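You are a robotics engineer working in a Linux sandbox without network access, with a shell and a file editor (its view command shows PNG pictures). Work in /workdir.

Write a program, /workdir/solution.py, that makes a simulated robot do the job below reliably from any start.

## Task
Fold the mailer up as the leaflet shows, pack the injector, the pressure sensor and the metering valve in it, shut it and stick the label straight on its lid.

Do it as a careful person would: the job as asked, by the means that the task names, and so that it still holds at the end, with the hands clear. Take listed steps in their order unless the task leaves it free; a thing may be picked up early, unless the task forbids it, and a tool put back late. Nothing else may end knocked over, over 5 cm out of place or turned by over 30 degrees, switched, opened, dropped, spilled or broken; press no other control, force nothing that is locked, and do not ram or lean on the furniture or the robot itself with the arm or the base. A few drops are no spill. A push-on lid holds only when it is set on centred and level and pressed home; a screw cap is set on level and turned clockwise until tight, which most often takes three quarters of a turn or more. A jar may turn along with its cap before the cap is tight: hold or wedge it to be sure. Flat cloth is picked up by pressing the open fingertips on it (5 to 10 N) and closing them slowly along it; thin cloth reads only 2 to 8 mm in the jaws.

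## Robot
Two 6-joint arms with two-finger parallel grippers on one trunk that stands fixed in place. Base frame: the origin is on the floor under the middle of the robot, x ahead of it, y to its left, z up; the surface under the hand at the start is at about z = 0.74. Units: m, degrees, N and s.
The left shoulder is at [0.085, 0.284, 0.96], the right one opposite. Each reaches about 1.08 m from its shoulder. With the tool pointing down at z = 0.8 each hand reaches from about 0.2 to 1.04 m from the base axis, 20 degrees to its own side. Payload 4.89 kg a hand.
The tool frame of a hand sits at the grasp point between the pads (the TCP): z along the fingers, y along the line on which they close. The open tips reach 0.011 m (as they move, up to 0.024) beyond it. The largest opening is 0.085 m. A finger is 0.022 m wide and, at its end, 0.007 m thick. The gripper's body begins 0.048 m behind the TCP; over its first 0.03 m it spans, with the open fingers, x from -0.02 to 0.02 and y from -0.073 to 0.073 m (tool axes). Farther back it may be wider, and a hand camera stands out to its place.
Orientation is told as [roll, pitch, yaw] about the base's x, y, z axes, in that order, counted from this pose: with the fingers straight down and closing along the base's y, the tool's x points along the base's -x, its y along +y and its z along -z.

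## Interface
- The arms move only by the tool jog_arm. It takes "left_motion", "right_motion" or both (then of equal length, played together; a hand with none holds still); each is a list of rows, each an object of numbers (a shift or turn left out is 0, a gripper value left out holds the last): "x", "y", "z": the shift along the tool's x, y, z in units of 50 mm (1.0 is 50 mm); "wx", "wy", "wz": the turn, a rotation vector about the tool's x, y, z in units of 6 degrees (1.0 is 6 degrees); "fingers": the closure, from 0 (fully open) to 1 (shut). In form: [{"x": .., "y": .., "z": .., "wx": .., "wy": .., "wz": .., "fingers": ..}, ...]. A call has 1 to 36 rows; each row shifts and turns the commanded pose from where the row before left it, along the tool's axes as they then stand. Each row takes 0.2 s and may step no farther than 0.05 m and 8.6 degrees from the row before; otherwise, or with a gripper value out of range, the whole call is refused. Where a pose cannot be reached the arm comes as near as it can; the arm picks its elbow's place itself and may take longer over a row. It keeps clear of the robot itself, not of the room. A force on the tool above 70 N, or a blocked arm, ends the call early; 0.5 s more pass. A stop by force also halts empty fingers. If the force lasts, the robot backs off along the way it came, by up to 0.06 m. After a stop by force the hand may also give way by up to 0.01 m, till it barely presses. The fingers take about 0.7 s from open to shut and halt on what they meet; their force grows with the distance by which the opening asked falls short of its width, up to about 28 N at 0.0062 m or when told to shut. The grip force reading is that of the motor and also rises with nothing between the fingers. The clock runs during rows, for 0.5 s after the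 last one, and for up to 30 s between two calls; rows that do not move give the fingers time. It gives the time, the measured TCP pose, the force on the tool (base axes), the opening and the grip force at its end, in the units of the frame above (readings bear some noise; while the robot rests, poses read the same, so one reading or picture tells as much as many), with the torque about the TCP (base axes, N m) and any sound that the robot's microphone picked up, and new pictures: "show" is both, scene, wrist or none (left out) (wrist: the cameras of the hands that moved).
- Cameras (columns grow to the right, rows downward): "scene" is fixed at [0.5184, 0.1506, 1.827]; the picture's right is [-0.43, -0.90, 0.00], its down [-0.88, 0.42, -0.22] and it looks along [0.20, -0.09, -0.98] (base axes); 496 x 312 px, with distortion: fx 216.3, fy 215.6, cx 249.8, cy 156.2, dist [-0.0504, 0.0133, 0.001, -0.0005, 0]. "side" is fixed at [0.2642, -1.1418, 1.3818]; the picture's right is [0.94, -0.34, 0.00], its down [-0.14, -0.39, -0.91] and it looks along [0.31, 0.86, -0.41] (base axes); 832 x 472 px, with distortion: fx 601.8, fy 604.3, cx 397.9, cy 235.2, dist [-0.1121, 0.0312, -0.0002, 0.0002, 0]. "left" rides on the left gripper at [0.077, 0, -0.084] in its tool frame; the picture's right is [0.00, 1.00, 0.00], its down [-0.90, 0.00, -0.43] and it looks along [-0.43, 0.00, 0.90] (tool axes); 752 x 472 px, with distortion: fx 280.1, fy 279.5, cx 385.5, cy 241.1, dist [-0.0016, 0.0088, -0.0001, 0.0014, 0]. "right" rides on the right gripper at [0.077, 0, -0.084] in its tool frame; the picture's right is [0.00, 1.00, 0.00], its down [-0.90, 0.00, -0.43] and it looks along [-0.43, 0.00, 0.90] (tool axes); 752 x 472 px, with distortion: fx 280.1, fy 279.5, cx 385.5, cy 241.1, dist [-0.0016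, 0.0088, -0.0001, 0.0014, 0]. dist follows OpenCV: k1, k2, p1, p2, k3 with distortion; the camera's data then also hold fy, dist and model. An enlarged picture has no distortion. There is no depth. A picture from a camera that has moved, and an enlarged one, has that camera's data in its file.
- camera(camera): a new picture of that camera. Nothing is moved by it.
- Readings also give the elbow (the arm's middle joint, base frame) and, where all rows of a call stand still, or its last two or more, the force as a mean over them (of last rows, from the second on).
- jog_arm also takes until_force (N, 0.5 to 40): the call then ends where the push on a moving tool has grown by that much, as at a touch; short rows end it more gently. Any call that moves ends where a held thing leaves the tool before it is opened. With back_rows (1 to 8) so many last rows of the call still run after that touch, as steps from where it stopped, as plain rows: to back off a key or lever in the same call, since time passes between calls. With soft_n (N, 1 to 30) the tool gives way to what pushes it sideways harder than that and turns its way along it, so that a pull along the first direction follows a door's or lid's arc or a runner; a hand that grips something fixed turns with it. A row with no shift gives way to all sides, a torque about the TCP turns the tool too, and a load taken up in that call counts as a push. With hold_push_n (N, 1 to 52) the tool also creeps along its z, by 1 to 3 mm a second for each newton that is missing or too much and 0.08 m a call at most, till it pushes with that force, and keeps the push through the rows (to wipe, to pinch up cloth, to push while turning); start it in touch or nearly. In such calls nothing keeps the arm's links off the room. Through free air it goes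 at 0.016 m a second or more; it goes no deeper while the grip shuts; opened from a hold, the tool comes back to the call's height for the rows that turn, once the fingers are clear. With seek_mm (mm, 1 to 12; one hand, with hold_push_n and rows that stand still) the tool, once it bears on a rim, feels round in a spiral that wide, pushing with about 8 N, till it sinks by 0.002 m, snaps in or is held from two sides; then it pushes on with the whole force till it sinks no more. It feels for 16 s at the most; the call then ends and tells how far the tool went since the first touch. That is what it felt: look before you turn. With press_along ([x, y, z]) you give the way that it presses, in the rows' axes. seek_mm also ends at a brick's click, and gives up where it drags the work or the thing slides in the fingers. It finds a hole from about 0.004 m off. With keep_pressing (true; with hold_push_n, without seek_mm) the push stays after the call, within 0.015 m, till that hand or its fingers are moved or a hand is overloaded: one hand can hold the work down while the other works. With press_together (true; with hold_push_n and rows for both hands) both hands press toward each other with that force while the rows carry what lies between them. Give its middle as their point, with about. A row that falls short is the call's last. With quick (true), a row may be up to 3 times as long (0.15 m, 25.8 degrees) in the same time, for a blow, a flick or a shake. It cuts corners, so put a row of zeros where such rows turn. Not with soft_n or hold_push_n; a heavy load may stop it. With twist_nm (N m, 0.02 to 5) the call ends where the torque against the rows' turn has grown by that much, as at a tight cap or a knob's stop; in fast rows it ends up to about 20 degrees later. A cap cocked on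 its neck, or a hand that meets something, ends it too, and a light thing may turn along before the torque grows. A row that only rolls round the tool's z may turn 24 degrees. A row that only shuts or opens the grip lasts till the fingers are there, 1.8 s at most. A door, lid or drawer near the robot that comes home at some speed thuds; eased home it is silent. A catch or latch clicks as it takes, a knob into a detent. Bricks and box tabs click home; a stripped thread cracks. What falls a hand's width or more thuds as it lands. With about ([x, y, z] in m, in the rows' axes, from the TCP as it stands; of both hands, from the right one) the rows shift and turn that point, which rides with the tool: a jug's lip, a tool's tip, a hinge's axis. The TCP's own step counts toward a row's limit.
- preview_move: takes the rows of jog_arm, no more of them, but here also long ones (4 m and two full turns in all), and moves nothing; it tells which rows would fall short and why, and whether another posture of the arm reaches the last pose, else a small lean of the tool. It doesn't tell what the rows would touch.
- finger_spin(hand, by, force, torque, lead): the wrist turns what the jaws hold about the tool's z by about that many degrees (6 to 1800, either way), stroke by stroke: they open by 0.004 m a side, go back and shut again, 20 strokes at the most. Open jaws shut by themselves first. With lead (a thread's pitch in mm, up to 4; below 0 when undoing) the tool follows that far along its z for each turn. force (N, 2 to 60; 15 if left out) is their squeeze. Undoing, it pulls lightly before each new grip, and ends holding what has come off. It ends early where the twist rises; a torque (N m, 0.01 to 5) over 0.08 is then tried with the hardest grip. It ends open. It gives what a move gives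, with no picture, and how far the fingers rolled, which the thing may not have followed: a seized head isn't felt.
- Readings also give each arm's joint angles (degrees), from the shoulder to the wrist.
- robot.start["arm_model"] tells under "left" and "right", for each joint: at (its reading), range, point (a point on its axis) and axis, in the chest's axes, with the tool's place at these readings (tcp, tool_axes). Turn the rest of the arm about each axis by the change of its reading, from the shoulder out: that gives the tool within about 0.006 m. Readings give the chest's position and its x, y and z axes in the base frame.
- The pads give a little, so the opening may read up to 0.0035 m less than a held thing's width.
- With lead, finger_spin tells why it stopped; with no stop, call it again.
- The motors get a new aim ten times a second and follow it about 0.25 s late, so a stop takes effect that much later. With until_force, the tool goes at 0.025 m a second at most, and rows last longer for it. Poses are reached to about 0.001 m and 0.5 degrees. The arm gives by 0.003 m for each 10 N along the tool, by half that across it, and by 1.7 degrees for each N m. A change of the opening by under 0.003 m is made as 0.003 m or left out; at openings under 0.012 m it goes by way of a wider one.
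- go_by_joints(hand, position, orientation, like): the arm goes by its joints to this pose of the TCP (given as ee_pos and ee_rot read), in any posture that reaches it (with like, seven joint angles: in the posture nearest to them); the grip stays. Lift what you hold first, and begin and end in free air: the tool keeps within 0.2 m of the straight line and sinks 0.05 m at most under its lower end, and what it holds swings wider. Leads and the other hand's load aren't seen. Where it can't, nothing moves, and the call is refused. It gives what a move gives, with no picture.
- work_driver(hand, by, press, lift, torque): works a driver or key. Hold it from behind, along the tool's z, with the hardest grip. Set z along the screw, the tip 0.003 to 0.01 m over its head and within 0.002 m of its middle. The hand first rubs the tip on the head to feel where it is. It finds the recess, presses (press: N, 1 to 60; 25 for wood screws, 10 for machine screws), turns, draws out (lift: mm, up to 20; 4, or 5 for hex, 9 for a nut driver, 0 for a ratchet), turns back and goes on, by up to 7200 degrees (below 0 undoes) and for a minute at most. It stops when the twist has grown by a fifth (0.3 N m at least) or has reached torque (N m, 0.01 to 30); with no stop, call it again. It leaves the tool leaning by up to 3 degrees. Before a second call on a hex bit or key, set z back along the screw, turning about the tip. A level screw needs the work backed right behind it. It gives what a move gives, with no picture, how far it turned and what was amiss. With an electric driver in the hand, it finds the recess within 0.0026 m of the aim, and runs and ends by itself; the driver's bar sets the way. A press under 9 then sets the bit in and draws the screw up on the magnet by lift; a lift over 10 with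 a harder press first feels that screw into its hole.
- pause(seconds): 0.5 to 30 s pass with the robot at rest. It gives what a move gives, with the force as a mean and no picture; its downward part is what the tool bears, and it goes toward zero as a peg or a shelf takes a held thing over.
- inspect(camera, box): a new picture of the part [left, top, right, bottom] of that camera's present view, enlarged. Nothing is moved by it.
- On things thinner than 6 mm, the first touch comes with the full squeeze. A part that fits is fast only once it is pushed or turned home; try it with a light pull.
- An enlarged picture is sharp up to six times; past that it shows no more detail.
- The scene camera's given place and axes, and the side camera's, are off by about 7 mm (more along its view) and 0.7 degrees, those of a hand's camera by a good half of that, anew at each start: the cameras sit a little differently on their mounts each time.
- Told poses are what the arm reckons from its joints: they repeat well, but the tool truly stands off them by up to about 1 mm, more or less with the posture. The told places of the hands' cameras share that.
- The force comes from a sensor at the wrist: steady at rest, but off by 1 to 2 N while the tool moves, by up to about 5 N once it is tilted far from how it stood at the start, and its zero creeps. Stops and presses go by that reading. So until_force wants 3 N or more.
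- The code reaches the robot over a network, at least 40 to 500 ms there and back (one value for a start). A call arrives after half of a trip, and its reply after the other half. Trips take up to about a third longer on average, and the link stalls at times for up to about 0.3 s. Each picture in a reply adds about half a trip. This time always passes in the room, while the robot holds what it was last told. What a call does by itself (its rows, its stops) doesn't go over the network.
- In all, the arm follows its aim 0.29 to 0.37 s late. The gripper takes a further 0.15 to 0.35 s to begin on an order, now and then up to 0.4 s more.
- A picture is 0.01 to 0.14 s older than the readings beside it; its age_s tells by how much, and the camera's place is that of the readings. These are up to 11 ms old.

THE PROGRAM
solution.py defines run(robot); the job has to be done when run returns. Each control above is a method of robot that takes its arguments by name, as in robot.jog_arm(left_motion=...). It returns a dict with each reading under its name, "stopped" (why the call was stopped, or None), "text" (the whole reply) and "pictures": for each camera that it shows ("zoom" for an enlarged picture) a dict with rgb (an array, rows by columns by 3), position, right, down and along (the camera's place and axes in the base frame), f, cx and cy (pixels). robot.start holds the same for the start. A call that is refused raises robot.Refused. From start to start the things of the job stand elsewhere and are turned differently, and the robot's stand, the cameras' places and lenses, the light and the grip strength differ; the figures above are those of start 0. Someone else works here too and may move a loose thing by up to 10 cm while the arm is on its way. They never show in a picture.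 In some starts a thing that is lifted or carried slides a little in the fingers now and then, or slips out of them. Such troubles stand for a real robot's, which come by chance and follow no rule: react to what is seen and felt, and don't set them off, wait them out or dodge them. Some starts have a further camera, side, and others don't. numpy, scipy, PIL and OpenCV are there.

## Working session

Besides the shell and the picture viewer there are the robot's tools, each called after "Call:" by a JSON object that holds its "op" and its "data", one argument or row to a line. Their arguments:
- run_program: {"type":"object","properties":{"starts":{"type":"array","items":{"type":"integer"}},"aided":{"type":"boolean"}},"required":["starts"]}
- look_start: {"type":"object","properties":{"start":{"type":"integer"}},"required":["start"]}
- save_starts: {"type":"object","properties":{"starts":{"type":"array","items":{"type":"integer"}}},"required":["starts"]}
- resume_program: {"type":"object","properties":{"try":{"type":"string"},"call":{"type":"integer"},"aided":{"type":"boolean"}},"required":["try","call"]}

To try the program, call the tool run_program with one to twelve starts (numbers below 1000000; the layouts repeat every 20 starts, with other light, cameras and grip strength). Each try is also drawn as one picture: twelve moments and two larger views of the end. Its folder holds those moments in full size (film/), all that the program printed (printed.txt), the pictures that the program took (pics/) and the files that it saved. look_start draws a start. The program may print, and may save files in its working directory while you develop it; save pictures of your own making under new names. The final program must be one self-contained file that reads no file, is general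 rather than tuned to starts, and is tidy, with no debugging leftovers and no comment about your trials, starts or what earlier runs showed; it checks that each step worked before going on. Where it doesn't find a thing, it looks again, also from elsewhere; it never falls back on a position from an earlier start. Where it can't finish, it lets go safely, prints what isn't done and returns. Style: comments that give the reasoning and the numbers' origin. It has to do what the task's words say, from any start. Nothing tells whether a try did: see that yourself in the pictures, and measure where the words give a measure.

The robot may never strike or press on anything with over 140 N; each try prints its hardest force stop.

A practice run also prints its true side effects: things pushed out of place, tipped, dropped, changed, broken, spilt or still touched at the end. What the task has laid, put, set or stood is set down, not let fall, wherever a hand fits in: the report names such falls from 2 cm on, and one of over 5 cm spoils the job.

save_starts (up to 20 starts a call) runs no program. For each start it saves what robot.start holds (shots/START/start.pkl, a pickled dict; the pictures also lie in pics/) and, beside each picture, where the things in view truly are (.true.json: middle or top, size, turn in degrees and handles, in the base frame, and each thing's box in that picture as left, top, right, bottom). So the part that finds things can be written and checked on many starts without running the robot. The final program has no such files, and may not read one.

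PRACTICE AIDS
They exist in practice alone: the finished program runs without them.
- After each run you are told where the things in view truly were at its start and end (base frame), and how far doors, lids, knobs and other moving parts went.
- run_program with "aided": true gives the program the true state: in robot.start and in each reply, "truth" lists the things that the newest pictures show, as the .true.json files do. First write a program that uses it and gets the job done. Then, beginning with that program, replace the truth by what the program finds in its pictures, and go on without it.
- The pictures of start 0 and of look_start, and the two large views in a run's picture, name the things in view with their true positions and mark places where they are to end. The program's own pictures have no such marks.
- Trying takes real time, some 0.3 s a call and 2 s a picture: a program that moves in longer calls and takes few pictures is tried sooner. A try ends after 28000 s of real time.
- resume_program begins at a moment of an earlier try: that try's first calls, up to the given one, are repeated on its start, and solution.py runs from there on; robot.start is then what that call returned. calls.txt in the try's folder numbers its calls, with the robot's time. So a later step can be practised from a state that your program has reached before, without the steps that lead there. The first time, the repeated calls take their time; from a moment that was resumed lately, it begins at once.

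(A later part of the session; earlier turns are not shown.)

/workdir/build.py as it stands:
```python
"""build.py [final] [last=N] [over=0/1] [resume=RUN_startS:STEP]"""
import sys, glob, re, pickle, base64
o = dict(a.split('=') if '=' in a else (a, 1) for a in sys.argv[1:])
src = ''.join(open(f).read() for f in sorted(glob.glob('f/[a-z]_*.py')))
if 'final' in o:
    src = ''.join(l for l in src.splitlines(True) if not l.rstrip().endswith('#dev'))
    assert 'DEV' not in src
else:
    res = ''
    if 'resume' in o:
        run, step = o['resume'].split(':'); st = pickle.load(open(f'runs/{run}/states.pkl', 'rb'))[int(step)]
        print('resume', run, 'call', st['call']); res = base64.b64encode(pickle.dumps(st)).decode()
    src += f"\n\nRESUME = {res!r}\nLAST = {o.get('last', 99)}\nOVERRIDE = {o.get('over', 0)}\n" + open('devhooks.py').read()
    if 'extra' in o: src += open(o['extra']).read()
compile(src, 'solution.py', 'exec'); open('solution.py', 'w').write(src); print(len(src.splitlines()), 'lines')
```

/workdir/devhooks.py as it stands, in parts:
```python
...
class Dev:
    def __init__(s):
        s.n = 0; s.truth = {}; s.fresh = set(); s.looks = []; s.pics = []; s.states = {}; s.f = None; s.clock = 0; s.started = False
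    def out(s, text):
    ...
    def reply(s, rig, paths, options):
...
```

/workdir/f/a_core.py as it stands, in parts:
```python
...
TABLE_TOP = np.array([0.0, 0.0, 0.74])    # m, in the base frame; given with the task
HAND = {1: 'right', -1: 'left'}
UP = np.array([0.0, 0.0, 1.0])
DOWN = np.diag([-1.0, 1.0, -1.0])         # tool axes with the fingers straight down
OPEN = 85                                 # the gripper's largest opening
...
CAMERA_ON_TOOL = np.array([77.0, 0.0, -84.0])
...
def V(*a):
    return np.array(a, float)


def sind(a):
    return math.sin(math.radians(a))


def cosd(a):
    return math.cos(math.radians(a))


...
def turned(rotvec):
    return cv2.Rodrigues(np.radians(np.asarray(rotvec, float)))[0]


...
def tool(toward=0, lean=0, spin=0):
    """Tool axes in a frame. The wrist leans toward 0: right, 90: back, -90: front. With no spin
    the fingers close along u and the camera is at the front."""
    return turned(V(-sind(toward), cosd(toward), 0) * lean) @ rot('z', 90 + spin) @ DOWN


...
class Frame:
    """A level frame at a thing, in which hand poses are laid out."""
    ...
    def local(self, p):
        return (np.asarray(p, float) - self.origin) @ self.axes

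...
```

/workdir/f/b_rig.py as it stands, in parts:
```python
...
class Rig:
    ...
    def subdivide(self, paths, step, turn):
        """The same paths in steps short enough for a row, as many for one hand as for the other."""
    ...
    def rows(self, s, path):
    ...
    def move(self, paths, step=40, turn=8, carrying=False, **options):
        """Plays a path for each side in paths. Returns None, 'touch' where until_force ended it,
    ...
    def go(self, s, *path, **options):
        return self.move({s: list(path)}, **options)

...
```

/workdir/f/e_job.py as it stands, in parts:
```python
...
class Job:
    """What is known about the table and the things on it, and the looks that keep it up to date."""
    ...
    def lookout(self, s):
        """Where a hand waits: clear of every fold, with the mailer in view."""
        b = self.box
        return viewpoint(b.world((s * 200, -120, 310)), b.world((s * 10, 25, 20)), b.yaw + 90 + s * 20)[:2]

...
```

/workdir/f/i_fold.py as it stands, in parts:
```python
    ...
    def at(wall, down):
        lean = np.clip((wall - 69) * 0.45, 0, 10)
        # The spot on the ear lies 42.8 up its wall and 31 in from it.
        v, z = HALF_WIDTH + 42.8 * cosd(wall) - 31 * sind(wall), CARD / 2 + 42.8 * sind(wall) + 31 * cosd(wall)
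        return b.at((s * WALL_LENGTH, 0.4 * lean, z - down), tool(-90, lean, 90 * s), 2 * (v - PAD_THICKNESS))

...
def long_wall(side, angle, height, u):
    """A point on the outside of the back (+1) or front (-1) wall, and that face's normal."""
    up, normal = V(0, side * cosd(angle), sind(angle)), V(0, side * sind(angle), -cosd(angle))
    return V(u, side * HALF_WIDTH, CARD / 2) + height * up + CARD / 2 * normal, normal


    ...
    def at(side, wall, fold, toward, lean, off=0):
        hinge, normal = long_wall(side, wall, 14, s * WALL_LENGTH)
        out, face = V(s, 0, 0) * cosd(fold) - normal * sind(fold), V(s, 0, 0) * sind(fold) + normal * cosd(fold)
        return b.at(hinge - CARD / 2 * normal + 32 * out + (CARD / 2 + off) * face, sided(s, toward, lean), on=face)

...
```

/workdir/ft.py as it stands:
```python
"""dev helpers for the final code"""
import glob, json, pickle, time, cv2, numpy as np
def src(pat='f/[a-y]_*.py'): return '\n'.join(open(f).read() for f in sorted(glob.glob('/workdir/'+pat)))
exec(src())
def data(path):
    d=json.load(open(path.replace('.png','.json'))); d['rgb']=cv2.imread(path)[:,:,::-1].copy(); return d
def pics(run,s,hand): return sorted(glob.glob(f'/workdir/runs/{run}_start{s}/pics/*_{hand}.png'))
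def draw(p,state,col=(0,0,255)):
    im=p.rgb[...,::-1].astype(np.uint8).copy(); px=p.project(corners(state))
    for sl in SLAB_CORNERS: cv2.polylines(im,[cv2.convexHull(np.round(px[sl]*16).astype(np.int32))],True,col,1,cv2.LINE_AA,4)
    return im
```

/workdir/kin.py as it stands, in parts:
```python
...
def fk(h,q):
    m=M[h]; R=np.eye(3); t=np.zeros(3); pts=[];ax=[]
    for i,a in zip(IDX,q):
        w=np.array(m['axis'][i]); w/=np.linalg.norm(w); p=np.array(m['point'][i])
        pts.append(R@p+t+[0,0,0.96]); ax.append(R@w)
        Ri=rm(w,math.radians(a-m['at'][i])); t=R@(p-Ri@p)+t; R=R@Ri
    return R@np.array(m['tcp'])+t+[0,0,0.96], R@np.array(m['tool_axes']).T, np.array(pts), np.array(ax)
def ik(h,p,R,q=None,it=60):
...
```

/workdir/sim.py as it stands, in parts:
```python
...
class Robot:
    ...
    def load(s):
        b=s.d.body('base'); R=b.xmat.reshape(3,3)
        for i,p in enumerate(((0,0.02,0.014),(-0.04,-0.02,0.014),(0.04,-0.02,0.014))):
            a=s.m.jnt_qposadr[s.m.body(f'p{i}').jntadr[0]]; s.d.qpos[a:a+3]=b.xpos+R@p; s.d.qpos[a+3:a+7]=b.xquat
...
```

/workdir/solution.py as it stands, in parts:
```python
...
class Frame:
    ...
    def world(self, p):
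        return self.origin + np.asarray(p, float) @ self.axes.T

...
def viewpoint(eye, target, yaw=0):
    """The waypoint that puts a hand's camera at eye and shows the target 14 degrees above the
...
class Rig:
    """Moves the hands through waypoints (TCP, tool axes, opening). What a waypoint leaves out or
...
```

View /workdir/runs/051_start0/film.png

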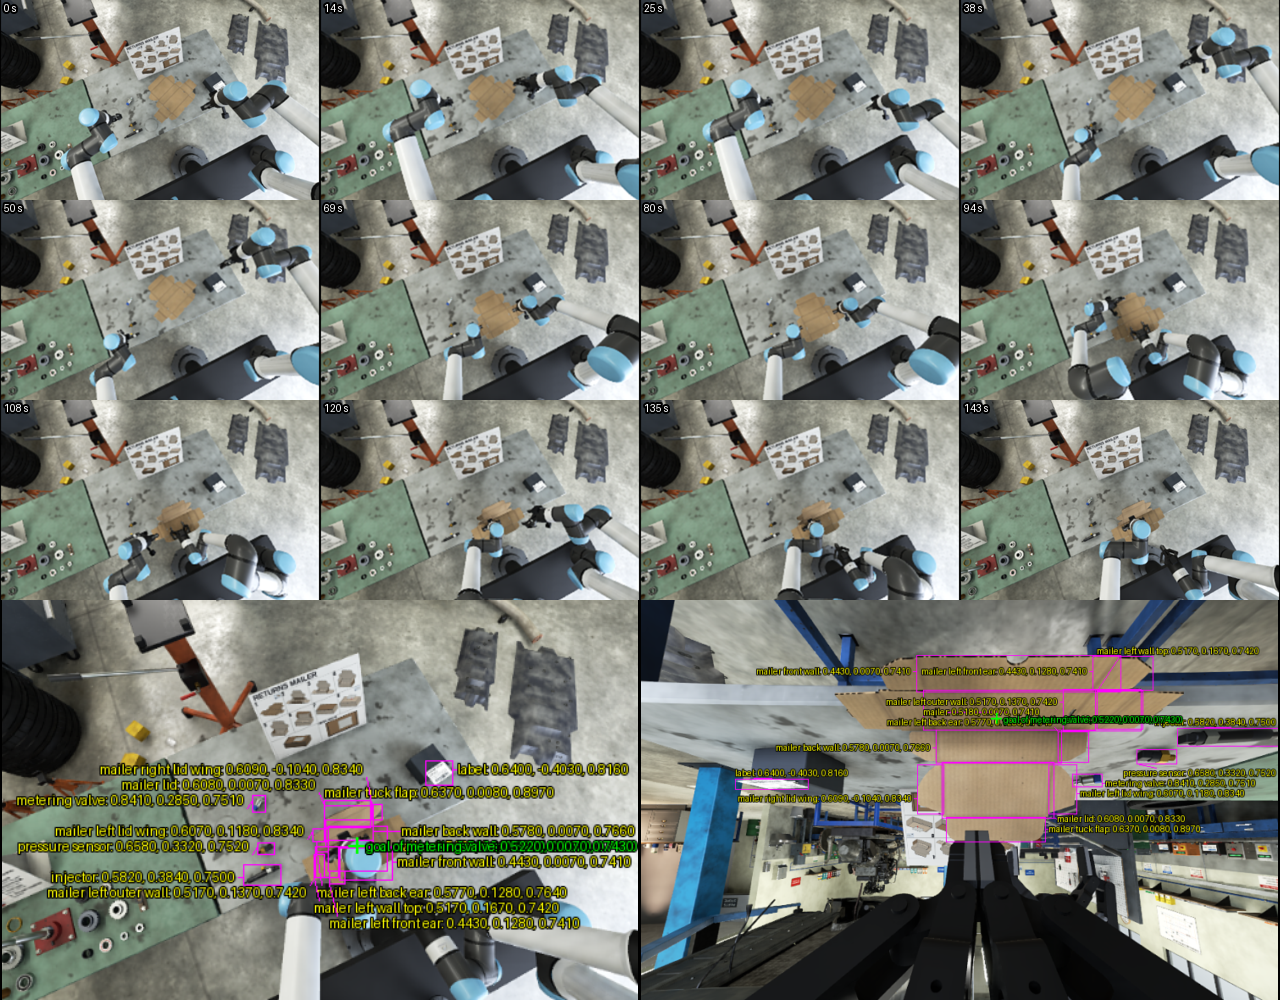

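```bash
cd /workdir && cat > clear.py <<'E'
"""IK along the dry-run trace: reach, arm-to-arm and arm-to-table clearance for each call"""
import pickle, sys, numpy as np, kin, re
def caps(h,q):
    p,R,pts,ax=kin.fk(h,q); z=R[:,2]
    sh,el,w1,w2,w3=pts[1:]; a=ax[1]*(1 if h=='right' else 1)
    el2=el+a*((w1-el)@a); fl=p-z*0.145
    return [('upper',sh,el,.06),('fore',el2,w1,.045),('w1',w1,w2,.04),('w2',w2,w3,.04),('w3',w3-z*.0,fl,.04),('hand',fl,p-z*.1,.038),('cam',p+R@[.079,0,-.095],p+R@[.03,0,-.1],.016),('knuck',p+R@[0,.045,-.065],p+R@[0,-.045,-.065],.02)]
T=np.linspace(0,1,9)[:,None]
def dist(A,B):
    best=(9,'')
    for n,a,b,r in A:
        P=a+(b-a)*T
        for m,c,d,s in B:
            t=np.clip((P-c)@(d-c)/((d-c)@(d-c)+1e-12),0,1)[:,None]; e=np.linalg.norm(P-c-t*(d-c),axis=1).min()-r-s
            if e<best[0]: best=(e,n+'/'+m)
    return best
if __name__=='__main__':
    tr=pickle.load(open('/tmp/dry/trace.pkl','rb')); names={int(l.split()[0]):l.split()[1] for l in open('/tmp/dry/log.txt') if l[0].isdigit()}
    edge=float(sys.argv[1])/1000; lim=float(sys.argv[2]) if len(sys.argv)>2 else 60
    q={h:kin.ik(h,np.array(p),kin.DOWN)[0] for h,p in (('left',(.69,.39,1)),('right',(.53,-.17,1.05)))}; C={h:caps(h,q[h]) for h in q}
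    import itertools
    for n,g in itertools.groupby(tr,lambda t:t[0]):
        g=list(g); L=[t for t in g if t[1]=='left']; Rr=[t for t in g if t[1]=='right']; rows=list(itertools.zip_longest(L,Rr)); worst=(9,'',0); err=0; tab=(9,''); xm=9; ds=[]; jump=0
        for i,row in enumerate(rows):
            for t in row:
                if t:
                    h=t[1]; q1,e=kin.ik(h,t[2],t[3],q[h],25); jump=max(jump,abs(q1-q[h]).max()); q[h]=q1; err=max(err,e); C[h]=caps(h,q[h])
                    for nm,a,b,r in C[h][1:5]:
                        P=a+(b-a)*T; d=(np.hypot(np.maximum(edge-P[:,0],0),np.maximum(P[:,2]-.74,0))-r).min(); tab=min(tab,(d,nm)); xm=min(xm,P[:,0].min()-r) if nm!='fore' else xm
            d=dist(C['left'],C['right']); ds.append(round(d[0]*1000)); worst=min(worst,(*d,i+1))
        if worst[0]*1000<lim or err>1e-3 or tab[0]<.03 or xm<.2 or jump>20: print(n,names.get(n),f'arms {worst[0]*1000:.0f} {worst[1]} row {worst[2]}/{len(rows)} err {err*1000:.0f} table {tab[0]*1000:.0f} {tab[1]} xmin {xm*1000:.0f} jump {jump:.0f}', ds if '-v' in sys.argv else '')
E
python3 dry.py 500 7 && python3 clear.py 500 70 | cut -c1-200; python3 clear.py 500 70 -v | grep front_wall | cut -c1-300
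```

```text
Done.
time 455.60000000000014 calls 261 pics 53
8 raise_back_wall+22 arms 140 knuck/knuck row 1/10 err 0 table 96 w2 xmin 165 jump 11 
9 raise_back_wall+23 arms 253 cam/knuck row 1/5 err 0 table 169 w2 xmin 164 jump 2 
11 raise_back_wall+25 arms 239 cam/knuck row 5/5 err 0 table 172 w2 xmin 164 jump 4 
12 astride+3 arms 173 cam/knuck row 3/4 err 0 table 111 w2 xmin 177 jump 9 
28 raise_front_wall+9 arms 0 cam/knuck row 23/23 err 0 table 150 w2 xmin 60 jump 18 
29 raise_front_wall+11 arms 7 cam/knuck row 1/8 err 0 table 168 w2 xmin 176 jump 14 
32 fold_ears+10 arms 32 knuck/knuck row 19/19 err 0 table 130 w2 xmin 167 jump 12 
33 fold_ears+13 arms 26 w3/knuck row 3/3 err 0 table 149 w2 xmin 362 jump 4 
34 fold_ears+14 arms 22 knuck/knuck row 21/21 err 0 table 84 w2 xmin 335 jump 12 
35 fold_ears+17 arms 33 knuck/knuck row 1/3 err 0 table 145 w2 xmin 329 jump 5 
36 look+5 arms 65 w3/knuck row 1/5 err 0 table 237 w2 xmin 285 jump 10 
48 fold_ears+10 arms 60 knuck/knuck row 19/19 err 0 table 130 w2 xmin 176 jump 10 
49 fold_ears+13 arms 64 knuck/knuck row 1/3 err 0 table 149 w2 xmin 368 jump 4 
50 fold_ears+14 arms 56 knuck/knuck row 21/21 err 0 table 84 w2 xmin 342 jump 11 
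51 fold_ears+17 arms 69 knuck/knuck row 1/3 err 0 table 144 w2 xmin 336 jump 5 
54 raise_end_wall+14 arms 109 knuck/w3 row 30/30 err 0 table 127 w2 xmin 82 jump 15 
68 raise_end_wall+14 arms 47 w3/knuck row 30/30 err 110 table 127 w2 xmin 78 jump 29 
85 roll_over+10 arms 40 w2/cam row 4/4 err 0 table 183 w2 xmin 382 jump 6 
86 roll_over+11 arms 31 hand/cam row 1/2 err 0 table 161 w2 xmin 382 jump 6 
87 roll_in+10 arms 34 hand/cam row 1/5 err 0 table 154 w2 xmin 408 jump 0 
88 latch+8 arms 21 hand/cam row 6/11 err 0 table 132 w2 xmin 382 jump 1 
89 latch+12 arms 37 hand/cam row 1/2 err 0 table 133 w2 xmin 383 jump 0 
90 latch+12 arms 42 hand/cam row 1/2 err 0 table 135 w2 xmin 382 jump 0 
91 latch+12 arms 47 hand/cam row 1/1 err 0 table 137 w2 xmin 382 jump 0 
92 latch+12 arms 50 hand/cam row 1/1 err 0 table 137 w2 xmin 382 jump 0 
93 latch+12 arms 52 hand/cam row 1/1 err 0 table 137 w2 xmin 382 jump 0 
94 latch+12 arms 54 hand/cam row 1/1 err 0 table 137 w2 xmin 382 jump 0 
95 latch+12 arms 57 hand/cam row 1/1 err 0 table 137 w2 xmin 382 jump 0 
96 latch+12 arms 59 hand/cam row 1/1 err 0 table 137 w2 xmin 382 jump 0 
97 latch+16 arms 59 hand/cam row 1/8 err 0 table 154 w2 xmin 408 jump 0 
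98 latch+18 arms 61 hand/cam row 1/8 err 0 table 124 w2 xmin 381 jump 0 
99 latch+20 arms 57 w2/cam row 4/4 err 0 table 126 w2 xmin 381 jump 7 
100 latch+22 arms 64 w2/cam row 1/6 err 0 table 161 w2 xmin 382 jump 1 
101 latch+23 arms 63 w2/cam row 2/4 err 0 table 179 w2 xmin 356 jump 6 
115 roll_over+10 arms 70 hand/w3 row 4/4 err 0 table 182 w2 xmin 388 jump 6 
116 roll_over+11 arms 58 hand/w3 row 1/2 err 0 table 161 w2 xmin 388 jump 6 
117 latch+8 arms 30 w3/w3 row 7/11 err 0 table 132 w2 xmin 388 jump 1 
118 latch+12 arms 49 w3/w3 row 1/2 err 0 table 133 w2 xmin 389 jump 0 
119 latch+12 arms 55 w3/w3 row 1/2 err 0 table 135 w2 xmin 389 jump 0 
120 latch+12 arms 61 w2/w3 row 1/1 err 0 table 137 w2 xmin 388 jump 0 
121 latch+12 arms 64 w2/w3 row 1/1 err 0 table 137 w2 xmin 388 jump 0 
122 latch+12 arms 66 w3/w3 row 1/1 err 0 table 137 w2 xmin 388 jump 0 
123 latch+12 arms 69 w3/w3 row 1/1 err 0 table 137 w2 xmin 388 jump 0 
127 latch+20 arms 70 w3/w3 row 1/4 err 0 table 126 w2 xmin 387 jump 7 
133 fold_wing+14 arms 18 w3/w2 row 15/15 err 0 table 154 fore xmin 297 jump 17 
134 fold_wing+15 arms 28 knuck/w2 row 1/10 err 0 table 155 fore xmin 287 jump 13 
151 fold_wing+14 arms 22 w2/w3 row 15/15 err 0 table 159 w2 xmin 295 jump 17 
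152 fold_wing+15 arms 28 w2/knuck row 1/10 err 0 table 160 w2 xmin 281 jump 11 
159 fold_tuck_flap+12 arms 63 w2/hand row 10/12 err 0 table -3 fore xmin 363 jump 13 
160 fold_tuck_flap+13 arms 65 hand/hand row 1/9 err 0 table 18 fore xmin 383 jump 13 
182 set_down+9 arms 67 w2/knuck row 6/6 err 0 table 136 w2 xmin 386 jump 1 
247 stick_label+12 arms 43 knuck/knuck row 20/20 err 0 table 183 w2 xmin 445 jump 7 
248 stick_label+13 arms 43 knuck/knuck row 2/5 err 0 table 171 w2 xmin 466 jump 0 
249 stick_label+14 arms 43 knuck/knuck row 1/3 err 0 table 118 w2 xmin 245 jump 0 
250 stick_label+15 arms 44 knuck/knuck row 1/18 err 0 table 119 w2 xmin 219 jump 0 
251 stick_label+16 arms 74 knuck/knuck row 1/15 err 0 table 163 w2 xmin 194 jump 12 
256 stick_label+20 arms 68 w3/knuck row 2/2 err 0 table 219 w2 xmin 436 jump 4 
257 stick_label+21 arms 67 w3/knuck row 2/12 err 0 table 256 w2 xmin 439 jump 7 
28 raise_front_wall+9 arms 0 cam/knuck row 23/23 err 0 table 150 w2 xmin 60 jump 18 [170, 147, 129, 119, 118, 125, 130, 116, 110, 112, 91, 72, 66, 62, 56, 46, 33, 23, 15, 9, 6, 3, 0]
29 raise_front_wall+11 arms 7 cam/knuck row 1/8 err 0 table 168 w2 xmin 176 jump 14 [7, 15, 22, 49, 53, 68, 89, 115]
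```

```bash
cd /workdir && python3 - <<'E'
from ft import *
import kin, clear
for s,n in ((0,72),(14,108)):
    d=data(f'runs/051_start{s}/pics/{n:03d}_right.png'); r,dn,al=[V(*d[k]) for k in('right','down','along')]
    z=-sind(25.5)*dn+cosd(25.5)*al; x=np.cross(r,z); R=np.c_[x,r,z]; p=V(*d['position'])-R@CAMERA_ON_TOOL/1000
    b=Frame(*{0:(518,7,-90),14:(613,9,-91)}[s]); print(b.local((p-TABLE_TOP)*1000+z*23.7).round(), z.round(2))
    q=None
    for k in np.linspace(0,1,12): q,e=kin.ik('right',V(.53,-.17,1.05)*(1-k)+p*k,DOWN@turned(Rotation.from_matrix(DOWN.T@R).as_rotvec(degrees=True)*k),q)
    print(q.round(),e); print(kin.fk('right',q)[2].round(2))
E
cat > x1.py <<'E'

def run(robot):
    job = Job(robot); rig = job.rig
    def prev(tag, s, path):
        fine = rig.subdivide({s: path}, 40, 8)[s]
        r = robot.preview_move(**{HAND[s] + '_motion': rig.rows(s, fine[:36])})
        print(tag, len(fine), ' '.join(l for l in r['text'].split('\n') if not l.startswith(('left_', 'right_', 'chest', 'clock')))[:420])
    for x in (515, 615):
        job.mailer = dict(x=x, y=7, yaw=-90); b = job.box
        def push(angle, lean=55, height=40):
            p, normal = long_wall(-1, angle, height, 20)
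            return b.at(p, tool(-90, lean), on=normal)
        path = [*[b.at(p, tool(-90, 55)) for p in ((60, -150, 70), (20, -135, -25), (20, -86, -25))],
               *map(push, range(0, 81, 20)), push(100, 45), push(120, 35), push(135, 30, 42), push(146, 30, 44)]
        rig.move({1: [job.lookout(1)], -1: [(V(650, 450, 200), DOWN)]})
        prev(f'{x} left away', 1, path)
        rig.go(-1, *[b.at((-60, 18, z), tool(-90, 10), OPEN, on=UP) for z in (110, 12)])
        print(rig.reply['left_joint angles'], rig.reply['right_joint angles'])
        prev(f'{x} left holds', 1, path)
        rig.go(-1, b.at((-60, 18, 150), tool(-90, 10), OPEN, on=UP))
E
python3 build.py extra=x1.py
```

```text
1601 linesTraceback (most recent call last):
  File "<stdin>", line 4, in <module>
  File "/workdir/ft.py", line 6, in data
    d=json.load(open(path.replace('.png','.json'))); d['rgb']=cv2.imread(path)[:,:,::-1].copy(); return d
                ~~~~^^^^^^^^^^^^^^^^^^^^^^^^^^^^^^
FileNotFoundError: [Errno 2] No such file or directory: 'runs/051_start0/pics/072_right.json'
```

Call:
{"op": "run_program", "data": {
  "starts": [0]
}}

```text
start 0: the program crashed; ended at 2 s after 1 calls; force stops 0; side effects: none; picture: runs/052_start0/film.png
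truly, at the start (base frame, m): mailer middle [0.696, -0.059, 0.741], turned -68.0 degrees; injector middle [0.6, 0.353, 0.75], turned -89.0 degrees; mailer inside top [0.699, -0.057, 0.743], turned -68.0 degrees; pressure sensor middle [0.658, 0.332, 0.752], turned -83.0 degrees; metering valve middle [0.841, 0.285, 0.751], turned 125.0 degrees; label middle [0.64, -0.403, 0.816], turned -81.0 degrees; mailer front wall middle [0.626, -0.087, 0.741], turned to 0.0 degrees (shut 90.0, open 0.0); mailer right front ear middle [0.673, -0.199, 0.741], turned to -0.0 degrees (shut 90.0, open 0.0); mailer left front ear middle [0.581, 0.025, 0.741], turned to -0.0 degrees (shut 90.0, open 0.0); mailer right outer wall middle [0.745, -0.179, 0.741], turned to -0.0 degrees (shut 90.0, open 0.0); mailer left inner wall middle [0.624, 0.116, 0.741], turned to 0.0 degrees (shut 90.0, open 0.0); mailer right wall top middle [0.756, -0.207, 0.741], turned to 0.0 degrees (shut 90.0, open 0.0); label feeder middle [0.692, -0.395, 0.777], turned -81.0 degrees; mailer right inner wall middle [0.767, -0.234, 0.741], turned to 0.0 degrees (shut 90.0, open 0.0); mailer left lid wing middle [0.792, 0.101, 0.741], turned to 0.0 degrees (shut 90.0, open 0.0); mailer left wall top middle [0.635, 0.089, 0.741], turned to -0.0 degrees (shut 90.0, open 0.0)
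truly, at the end (base frame, m): mailer middle [0.696, -0.059, 0.741], turned -68.0 degrees; injector middle [0.6, 0.353, 0.75], turned -89.0 degrees; mailer inside top [0.699, -0.057, 0.743], turned -68.0 degrees; pressure sensor middle [0.658, 0.332, 0.752], turned -83.0 degrees; metering valve middle [0.841, 0.285, 0.751], turned 125.0 degrees; label middle [0.64, -0.403, 0.816], turned -81.0 degrees; mailer front wall middle [0.626, -0.087, 0.741], turned to 0.0 degrees (shut 90.0, open 0.0); mailer left front ear middle [0.581, 0.025, 0.741], turned to -0.0 degrees (shut 90.0, open 0.0); mailer right front ear middle [0.673, -0.199, 0.741], turned to -0.0 degrees (shut 90.0, open 0.0); mailer left outer wall middle [0.646, 0.061, 0.741], turned to -0.0 degrees (shut 90.0, open 0.0); mailer left wall top middle [0.635, 0.089, 0.741], turned to -0.0 degrees (shut 90.0, open 0.0); mailer right outer wall middle [0.745, -0.179, 0.741], turned to -0.0 degrees (shut 90.0, open 0.0); mailer left inner wall middle [0.624, 0.116, 0.741], turned to 0.0 degrees (shut 90.0, open 0.0); mailer right wall top middle [0.756, -0.207, 0.741], turned to 0.0 degrees (shut 90.0, open 0.0); mailer back wall middle [0.766, -0.03, 0.741], turned to -0.0 degrees (shut 90.0, open 0.0); mailer right inner wall middle [0.767, -0.234, 0.741], turned to 0.0 degrees (shut 90.0, open 0.0)
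truly, parts that move: mailer front wall turns from 90 (shut) to 0 (open) degrees: 0 at the start, 0 to 0 on the way, 0 at the end; mailer right front ear turns from 90 (shut) to 0 (open) degrees: -0 at the start, -0 to -0 on the way, -0 at the end; mailer left front ear turns from 90 (shut) to 0 (open) degrees: -0 at the start, -0 to -0 on the way, -0 at the end; mailer right outer wall turns from 90 (shut) to 0 (open) degrees: -0 at the start, -0 to -0 on the way, -0 at the end; mailer left inner wall turns from 90 (shut) to 0 (open) degrees: 0 at the start, 0 to 0 on the way, 0 at the end; mailer right wall top turns from 90 (shut) to 0 (open) degrees: 0 at the start, 0 to 0 on the way, 0 at the end; mailer right inner wall turns from 90 (shut) to 0 (open) degrees: 0 at the start, 0 to 0 on the way, 0 at the end; mailer left lid wing turns from 90 (shut) to 0 (open) degrees: 0 at the start, 0 to 0 on the way, 0 at the end
Traceback (most recent call last):
  File "solution.py", line 1596, in run
    rig.move({1: [job.lookout(1)], -1: [(V(650, 450, 200), DOWN)]})
    ~~~~~~~~^^^^^^^^^^^^^^^^^^^^^^^^^^^^^^^^^^^^^^^^^^^^^^^^^^^^^^^
  File "solution.py", line 181, in move
    DEV.reply(self, paths, options)  #dev
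    ~~~~~~~~~^^^^^^^^^^^^^^^^^^^^^^
  File "solution.py", line 1552, in reply
    s.out(f"{s.n} {fr.f_code.co_name}+{fr.f_lineno - fr.f_code.co_firstlineno} t{s.clock:.0f}{hands} {s.angles()} {extra if extra else ''}")
                                                                                                      ~~~~~~~~^^
  File "solution.py", line 1540, in angles
    T = s.now
        ^^^^^
AttributeError: 'Dev' object has no attribute 'now'
```

```bash
cd /workdir && sed -i 's/s.n = 0; s.truth = {};/s.n = 0; s.now = {}; s.truth = {};/' devhooks.py && python3 build.py extra=x1.py; ls runs/051_start0/pics | grep png | tr '\n' ' '; ls runs/051_start0; tail -4 runs/051_start0/calls.txt
```

```text
1601 lines
000_left.png 000_right.png 000_scene.png 000_side.png 002_right.png 003_left.png 006_right.png 007_left.png 009_right.png 010_left.png 013_left.png 021_right.png 025_left.png 038_left.png 041_right.png 042_left.png 050_right.png 051_left.png 059_right.png 060_left.png 078_right.png 079_left.png 086_right.png 090_right.png 095_right.png 100_right.png calls.txt
film
film.png
log.txt
looks.pkl
pics
printed.txt
solution.py
states.pkl
81 137.7 s jog_arm
82 139.3 s jog_arm
83 141.3 s jog_arm
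84 142.9 s jog_arm
```

Call:
{"op": "run_program", "data": {
  "starts": [0],
  "aided": true
}}

```text
start 0: the program ran to its end; ended at 16 s after 10 calls; force stops 0; side effects: none; picture: runs/053_start0/film.png
truly, at the start (base frame, m): mailer middle [0.696, -0.059, 0.741], turned -68.0 degrees; injector middle [0.6, 0.353, 0.75], turned -89.0 degrees; mailer inside top [0.699, -0.057, 0.743], turned -68.0 degrees; pressure sensor middle [0.658, 0.332, 0.752], turned -83.0 degrees; metering valve middle [0.841, 0.285, 0.751], turned 125.0 degrees; label middle [0.64, -0.403, 0.816], turned -81.0 degrees; mailer front wall middle [0.626, -0.087, 0.741], turned to 0.0 degrees (shut 90.0, open 0.0); mailer right front ear middle [0.673, -0.199, 0.741], turned to -0.0 degrees (shut 90.0, open 0.0); mailer left front ear middle [0.581, 0.025, 0.741], turned to -0.0 degrees (shut 90.0, open 0.0); mailer right outer wall middle [0.745, -0.179, 0.741], turned to -0.0 degrees (shut 90.0, open 0.0); mailer left inner wall middle [0.624, 0.116, 0.741], turned to 0.0 degrees (shut 90.0, open 0.0); mailer right wall top middle [0.756, -0.207, 0.741], turned to 0.0 degrees (shut 90.0, open 0.0); label feeder middle [0.692, -0.395, 0.777], turned -81.0 degrees; mailer right inner wall middle [0.767, -0.234, 0.741], turned to 0.0 degrees (shut 90.0, open 0.0); mailer left lid wing middle [0.792, 0.101, 0.741], turned to 0.0 degrees (shut 90.0, open 0.0); mailer left wall top middle [0.635, 0.089, 0.741], turned to -0.0 degrees (shut 90.0, open 0.0)
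truly, at the end (base frame, m): mailer middle [0.696, -0.059, 0.741], turned -68.0 degrees; injector middle [0.6, 0.353, 0.75], turned -89.0 degrees; mailer inside top [0.699, -0.057, 0.743], turned -68.0 degrees; pressure sensor middle [0.658, 0.332, 0.752], turned -83.0 degrees; metering valve middle [0.841, 0.285, 0.751], turned 125.0 degrees; label middle [0.64, -0.403, 0.816], turned -81.0 degrees; mailer left outer wall middle [0.646, 0.061, 0.741], turned to -0.0 degrees (shut 90.0, open 0.0); mailer left wall top middle [0.635, 0.089, 0.741], turned to -0.0 degrees (shut 90.0, open 0.0); mailer left inner wall middle [0.624, 0.116, 0.741], turned to 0.0 degrees (shut 90.0, open 0.0); mailer left front ear middle [0.581, 0.025, 0.741], turned to -0.0 degrees (shut 90.0, open 0.0); mailer left back ear middle [0.718, 0.081, 0.741], turned to 0.0 degrees (shut 90.0, open 0.0); mailer front wall middle [0.626, -0.087, 0.741], turned to 0.0 degrees (shut 90.0, open 0.0); mailer left lid wing middle [0.792, 0.101, 0.741], turned to 0.0 degrees (shut 90.0, open 0.0); mailer back wall middle [0.766, -0.03, 0.741], turned to -0.0 degrees (shut 90.0, open 0.0); mailer lid middle [0.834, -0.002, 0.741], turned to -0.0 degrees (shut 90.0, open 0.0); mailer right front ear middle [0.673, -0.199, 0.741], turned to -0.0 degrees (shut 90.0, open 0.0)
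truly, parts that move: mailer front wall turns from 90 (shut) to 0 (open) degrees: 0 at the start, 0 to 0 on the way, 0 at the end; mailer right front ear turns from 90 (shut) to 0 (open) degrees: -0 at the start, -0 to -0 on the way, -0 at the end; mailer left front ear turns from 90 (shut) to 0 (open) degrees: -0 at the start, -0 to -0 on the way, -0 at the end; mailer right outer wall turns from 90 (shut) to 0 (open) degrees: -0 at the start, -0 to -0 on the way, -0 at the end; mailer left inner wall turns from 90 (shut) to 0 (open) degrees: 0 at the start, 0 to 0 on the way, 0 at the end; mailer right wall top turns from 90 (shut) to 0 (open) degrees: 0 at the start, 0 to 0 on the way, 0 at the end; mailer right inner wall turns from 90 (shut) to 0 (open) degrees: 0 at the start, 0 to 0 on the way, 0 at the end; mailer left lid wing turns from 90 (shut) to 0 (open) degrees: 0 at the start, 0 to 0 on the way, 0 at the end
515 left away 23 right hand would fall short: row 9, 10, 11, 12 (row 9: the arm would meet the robot's body; short by 0.026 m and 0.0 degrees; another posture of the arm reaches the last pose)
[25.4, 32.7, 0.0, 114.9, 156.8, 94.2, 25.0] [8.0, -6.7, 0.0, 126.4, 137.8, 66.1, -16.1]
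515 left holds 23 right hand would fall short: row 9, 10, 11, 12 (row 9: the arm would meet the robot's body; short by 0.026 m and 0.0 degrees; another posture of the arm reaches the last pose)
615 left away 23 right hand would fall short: row 9, 10 (row 9: the arm would meet the robot's body; short by 0.017 m and 0.0 degrees; another posture of the arm reaches the last pose)
[21.6, 39.8, 0.0, 100.5, 149.7, 93.9, 21.5] [6.3, 6.1, 0.0, 113.5, 136.9, 65.6, -17.8]
615 left holds 23 right hand would fall short: row 9, 10 (row 9: the arm would meet the robot's body; short by 0.017 m and 0.0 degrees; another posture of the arm reaches the last pose)
```

```bash
cd /workdir && cat > t7.py <<'E'
from ft import *
import kin, clear
class R: start={}
for x in (515,615):
    b=Frame(x,7,-90); rig=Rig.__new__(Rig)
    rig.aim={1:viewpoint(b.world((200,-120,310)),b.world((10,25,20)),20)[:2]}
    def push(angle, lean=55, height=40):
        p, normal = long_wall(-1, angle, height, 20)
        return b.at(p, tool(-90, lean), on=normal)
    path = [*[b.at(p, tool(-90, 55)) for p in ((60, -150, 70), (20, -135, -25), (20, -86, -25))],*map(push, range(0, 41, 20))]
    q=[8,-6.7,126.4,137.8,66.1,-16.1]
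    for i,(p,A,g) in enumerate(rig.subdivide({1:path},40,8)[1]):
        q,e=kin.ik('right',p/1000+TABLE_TOP,A,q); pts=kin.fk('right',q)[2]
        if i>4: print(x,i+1,q.round(),round(e,4),'w1',pts[3].round(2),'w2',pts[4].round(2),'elbow',pts[2].round(2))
E
python3 t7.py; grep -n "front" runs/016_start14/solution.py | head; sed -n '/^def front_wall/,/^$/p' runs/016_start14/solution.py
```

```text
515 6 [ 48.  30. 144. 215. 121.  32.] 0.0001 w1 [ 0.22 -0.22  0.94] w2 [ 0.13 -0.14  0.94] elbow [ 0.2  -0.26  1.33]
515 7 [ 56.  39. 140. 217. 133.  40.] 0.0001 w1 [ 0.21 -0.19  0.9 ] w2 [ 0.1  -0.12  0.9 ] elbow [ 0.2  -0.2   1.29]
515 8 [ 56.  45. 137. 220. 133.  41.] 0.0 w1 [ 0.21 -0.18  0.87] w2 [ 0.11 -0.1   0.87] elbow [ 0.22 -0.17  1.26]
515 9 [ 57.  51. 133. 222. 133.  41.] 0.0 w1 [ 0.22 -0.16  0.84] w2 [ 0.11 -0.09  0.84] elbow [ 0.23 -0.14  1.23]
515 10 [ 57.  56. 129. 223. 134.  42.] 0.0 w1 [ 0.23 -0.15  0.81] w2 [ 0.12 -0.08  0.81] elbow [ 0.24 -0.12  1.2 ]
515 11 [ 54.  56. 127. 224. 132.  39.] 0.0 w1 [ 0.25 -0.15  0.8 ] w2 [ 0.14 -0.08  0.8 ] elbow [ 0.26 -0.13  1.19]
515 12 [ 52.  57. 126. 224. 130.  36.] 0.0 w1 [ 0.26 -0.15  0.8 ] w2 [ 0.16 -0.07  0.8 ] elbow [ 0.28 -0.14  1.19]
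515 13 [ 52.  54. 127. 222. 130.  36.] 0.0 w1 [ 0.26 -0.15  0.82] w2 [ 0.16 -0.07  0.82] elbow [ 0.27 -0.14  1.21]
515 14 [ 52.  52. 128. 221. 130.  36.] 0.0 w1 [ 0.26 -0.15  0.83] w2 [ 0.16 -0.07  0.83] elbow [ 0.26 -0.15  1.22]
515 15 [ 52.  50. 128. 219. 130.  36.] 0.0 w1 [ 0.26 -0.15  0.84] w2 [ 0.16 -0.07  0.84] elbow [ 0.25 -0.16  1.24]
615 6 [ 37.  33. 136. 214. 114.  23.] 0.0 w1 [ 0.3  -0.23  0.93] w2 [ 0.22 -0.13  0.93] elbow [ 0.24 -0.27  1.32]
615 7 [ 44.  41. 133. 220. 125.  29.] 0.0001 w1 [ 0.29 -0.19  0.89] w2 [ 0.2  -0.1   0.89] elbow [ 0.26 -0.22  1.28]
615 8 [ 45.  47. 130. 222. 125.  30.] 0.0 w1 [ 0.29 -0.18  0.86] w2 [ 0.2  -0.09  0.86] elbow [ 0.27 -0.2   1.25]
615 9 [ 46.  52. 126. 223. 126.  30.] 0.0 w1 [ 0.3  -0.17  0.83] w2 [ 0.21 -0.08  0.83] elbow [ 0.29 -0.17  1.22]
615 10 [ 46.  57. 122. 224. 126.  31.] 0.0 w1 [ 0.31 -0.15  0.8 ] w2 [ 0.21 -0.06  0.8 ] elbow [ 0.3  -0.16  1.19]
615 11 [ 44.  58. 120. 223. 125.  29.] 0.0 w1 [ 0.33 -0.15  0.8 ] w2 [ 0.24 -0.06  0.8 ] elbow [ 0.31 -0.16  1.19]
615 12 [ 42.  58. 118. 222. 123.  27.] 0.0 w1 [ 0.35 -0.15  0.79] w2 [ 0.26 -0.06  0.79] elbow [ 0.32 -0.17  1.19]
615 13 [ 42.  55. 119. 221. 123.  28.] 0.0 w1 [ 0.34 -0.15  0.81] w2 [ 0.26 -0.06  0.81] elbow [ 0.31 -0.18  1.2 ]
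615 14 [ 42.  53. 120. 220. 124.  28.] 0.0 w1 [ 0.34 -0.15  0.82] w2 [ 0.26 -0.06  0.82] elbow [ 0.31 -0.18  1.21]
615 15 [ 42.  51. 120. 218. 123.  27.] 0.0 w1 [ 0.34 -0.15  0.84] w2 [ 0.26 -0.06  0.84] elbow [ 0.3  -0.19  1.23]
141:    """point on the outer face of a long wall (side +1 back, -1 front) and that face's normal"""
186:def front_wall(g, b):
193:           [push(100, 45), push(120, 35), push(135, 30, 42), push(146, 30, 44)]); dbg(g, 'front')
194:    g.move(right=[push(a, 30, 42) for a in (125, 100, 75)] + [b.at((20, -95, 70), tool(-90, 30))]); dbg(g, 'front off', pic=0)
208:              [at(-1, *w) for w in ((78, 10, -70, 28), (78, 40, -45, 30), (76, 70, -20, 30), (74, 100, 0, 28), (71, 130, 10, 18), (67, 155, 20, 8), (62, 175, 0, 0))]}); dbg(g, 'front ear', 60 * s + 180, 50, at=(s * 90, 0, 30), span=0.3)
230:    front_wall(g, truth_frame(g))
def front_wall(g, b):
    hold(g, b, -1, 45, 15)
    def push(a, lean, r=40):
        p, n = long_wall(-1, a, r, 20)
        return b.at(p, tool(-90, lean), on=n)
    T = tool(-90, 55)
    g.move(right=[b.at((20, -135, -25), T), b.at((20, -86, -25), T)] + [push(a, 55) for a in (0, 20, 40, 60, 80)] +
           [push(100, 45), push(120, 35), push(135, 30, 42), push(146, 30, 44)]); dbg(g, 'front')
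    g.move(right=[push(a, 30, 42) for a in (125, 100, 75)] + [b.at((20, -95, 70), tool(-90, 30))]); dbg(g, 'front off', pic=0)
```

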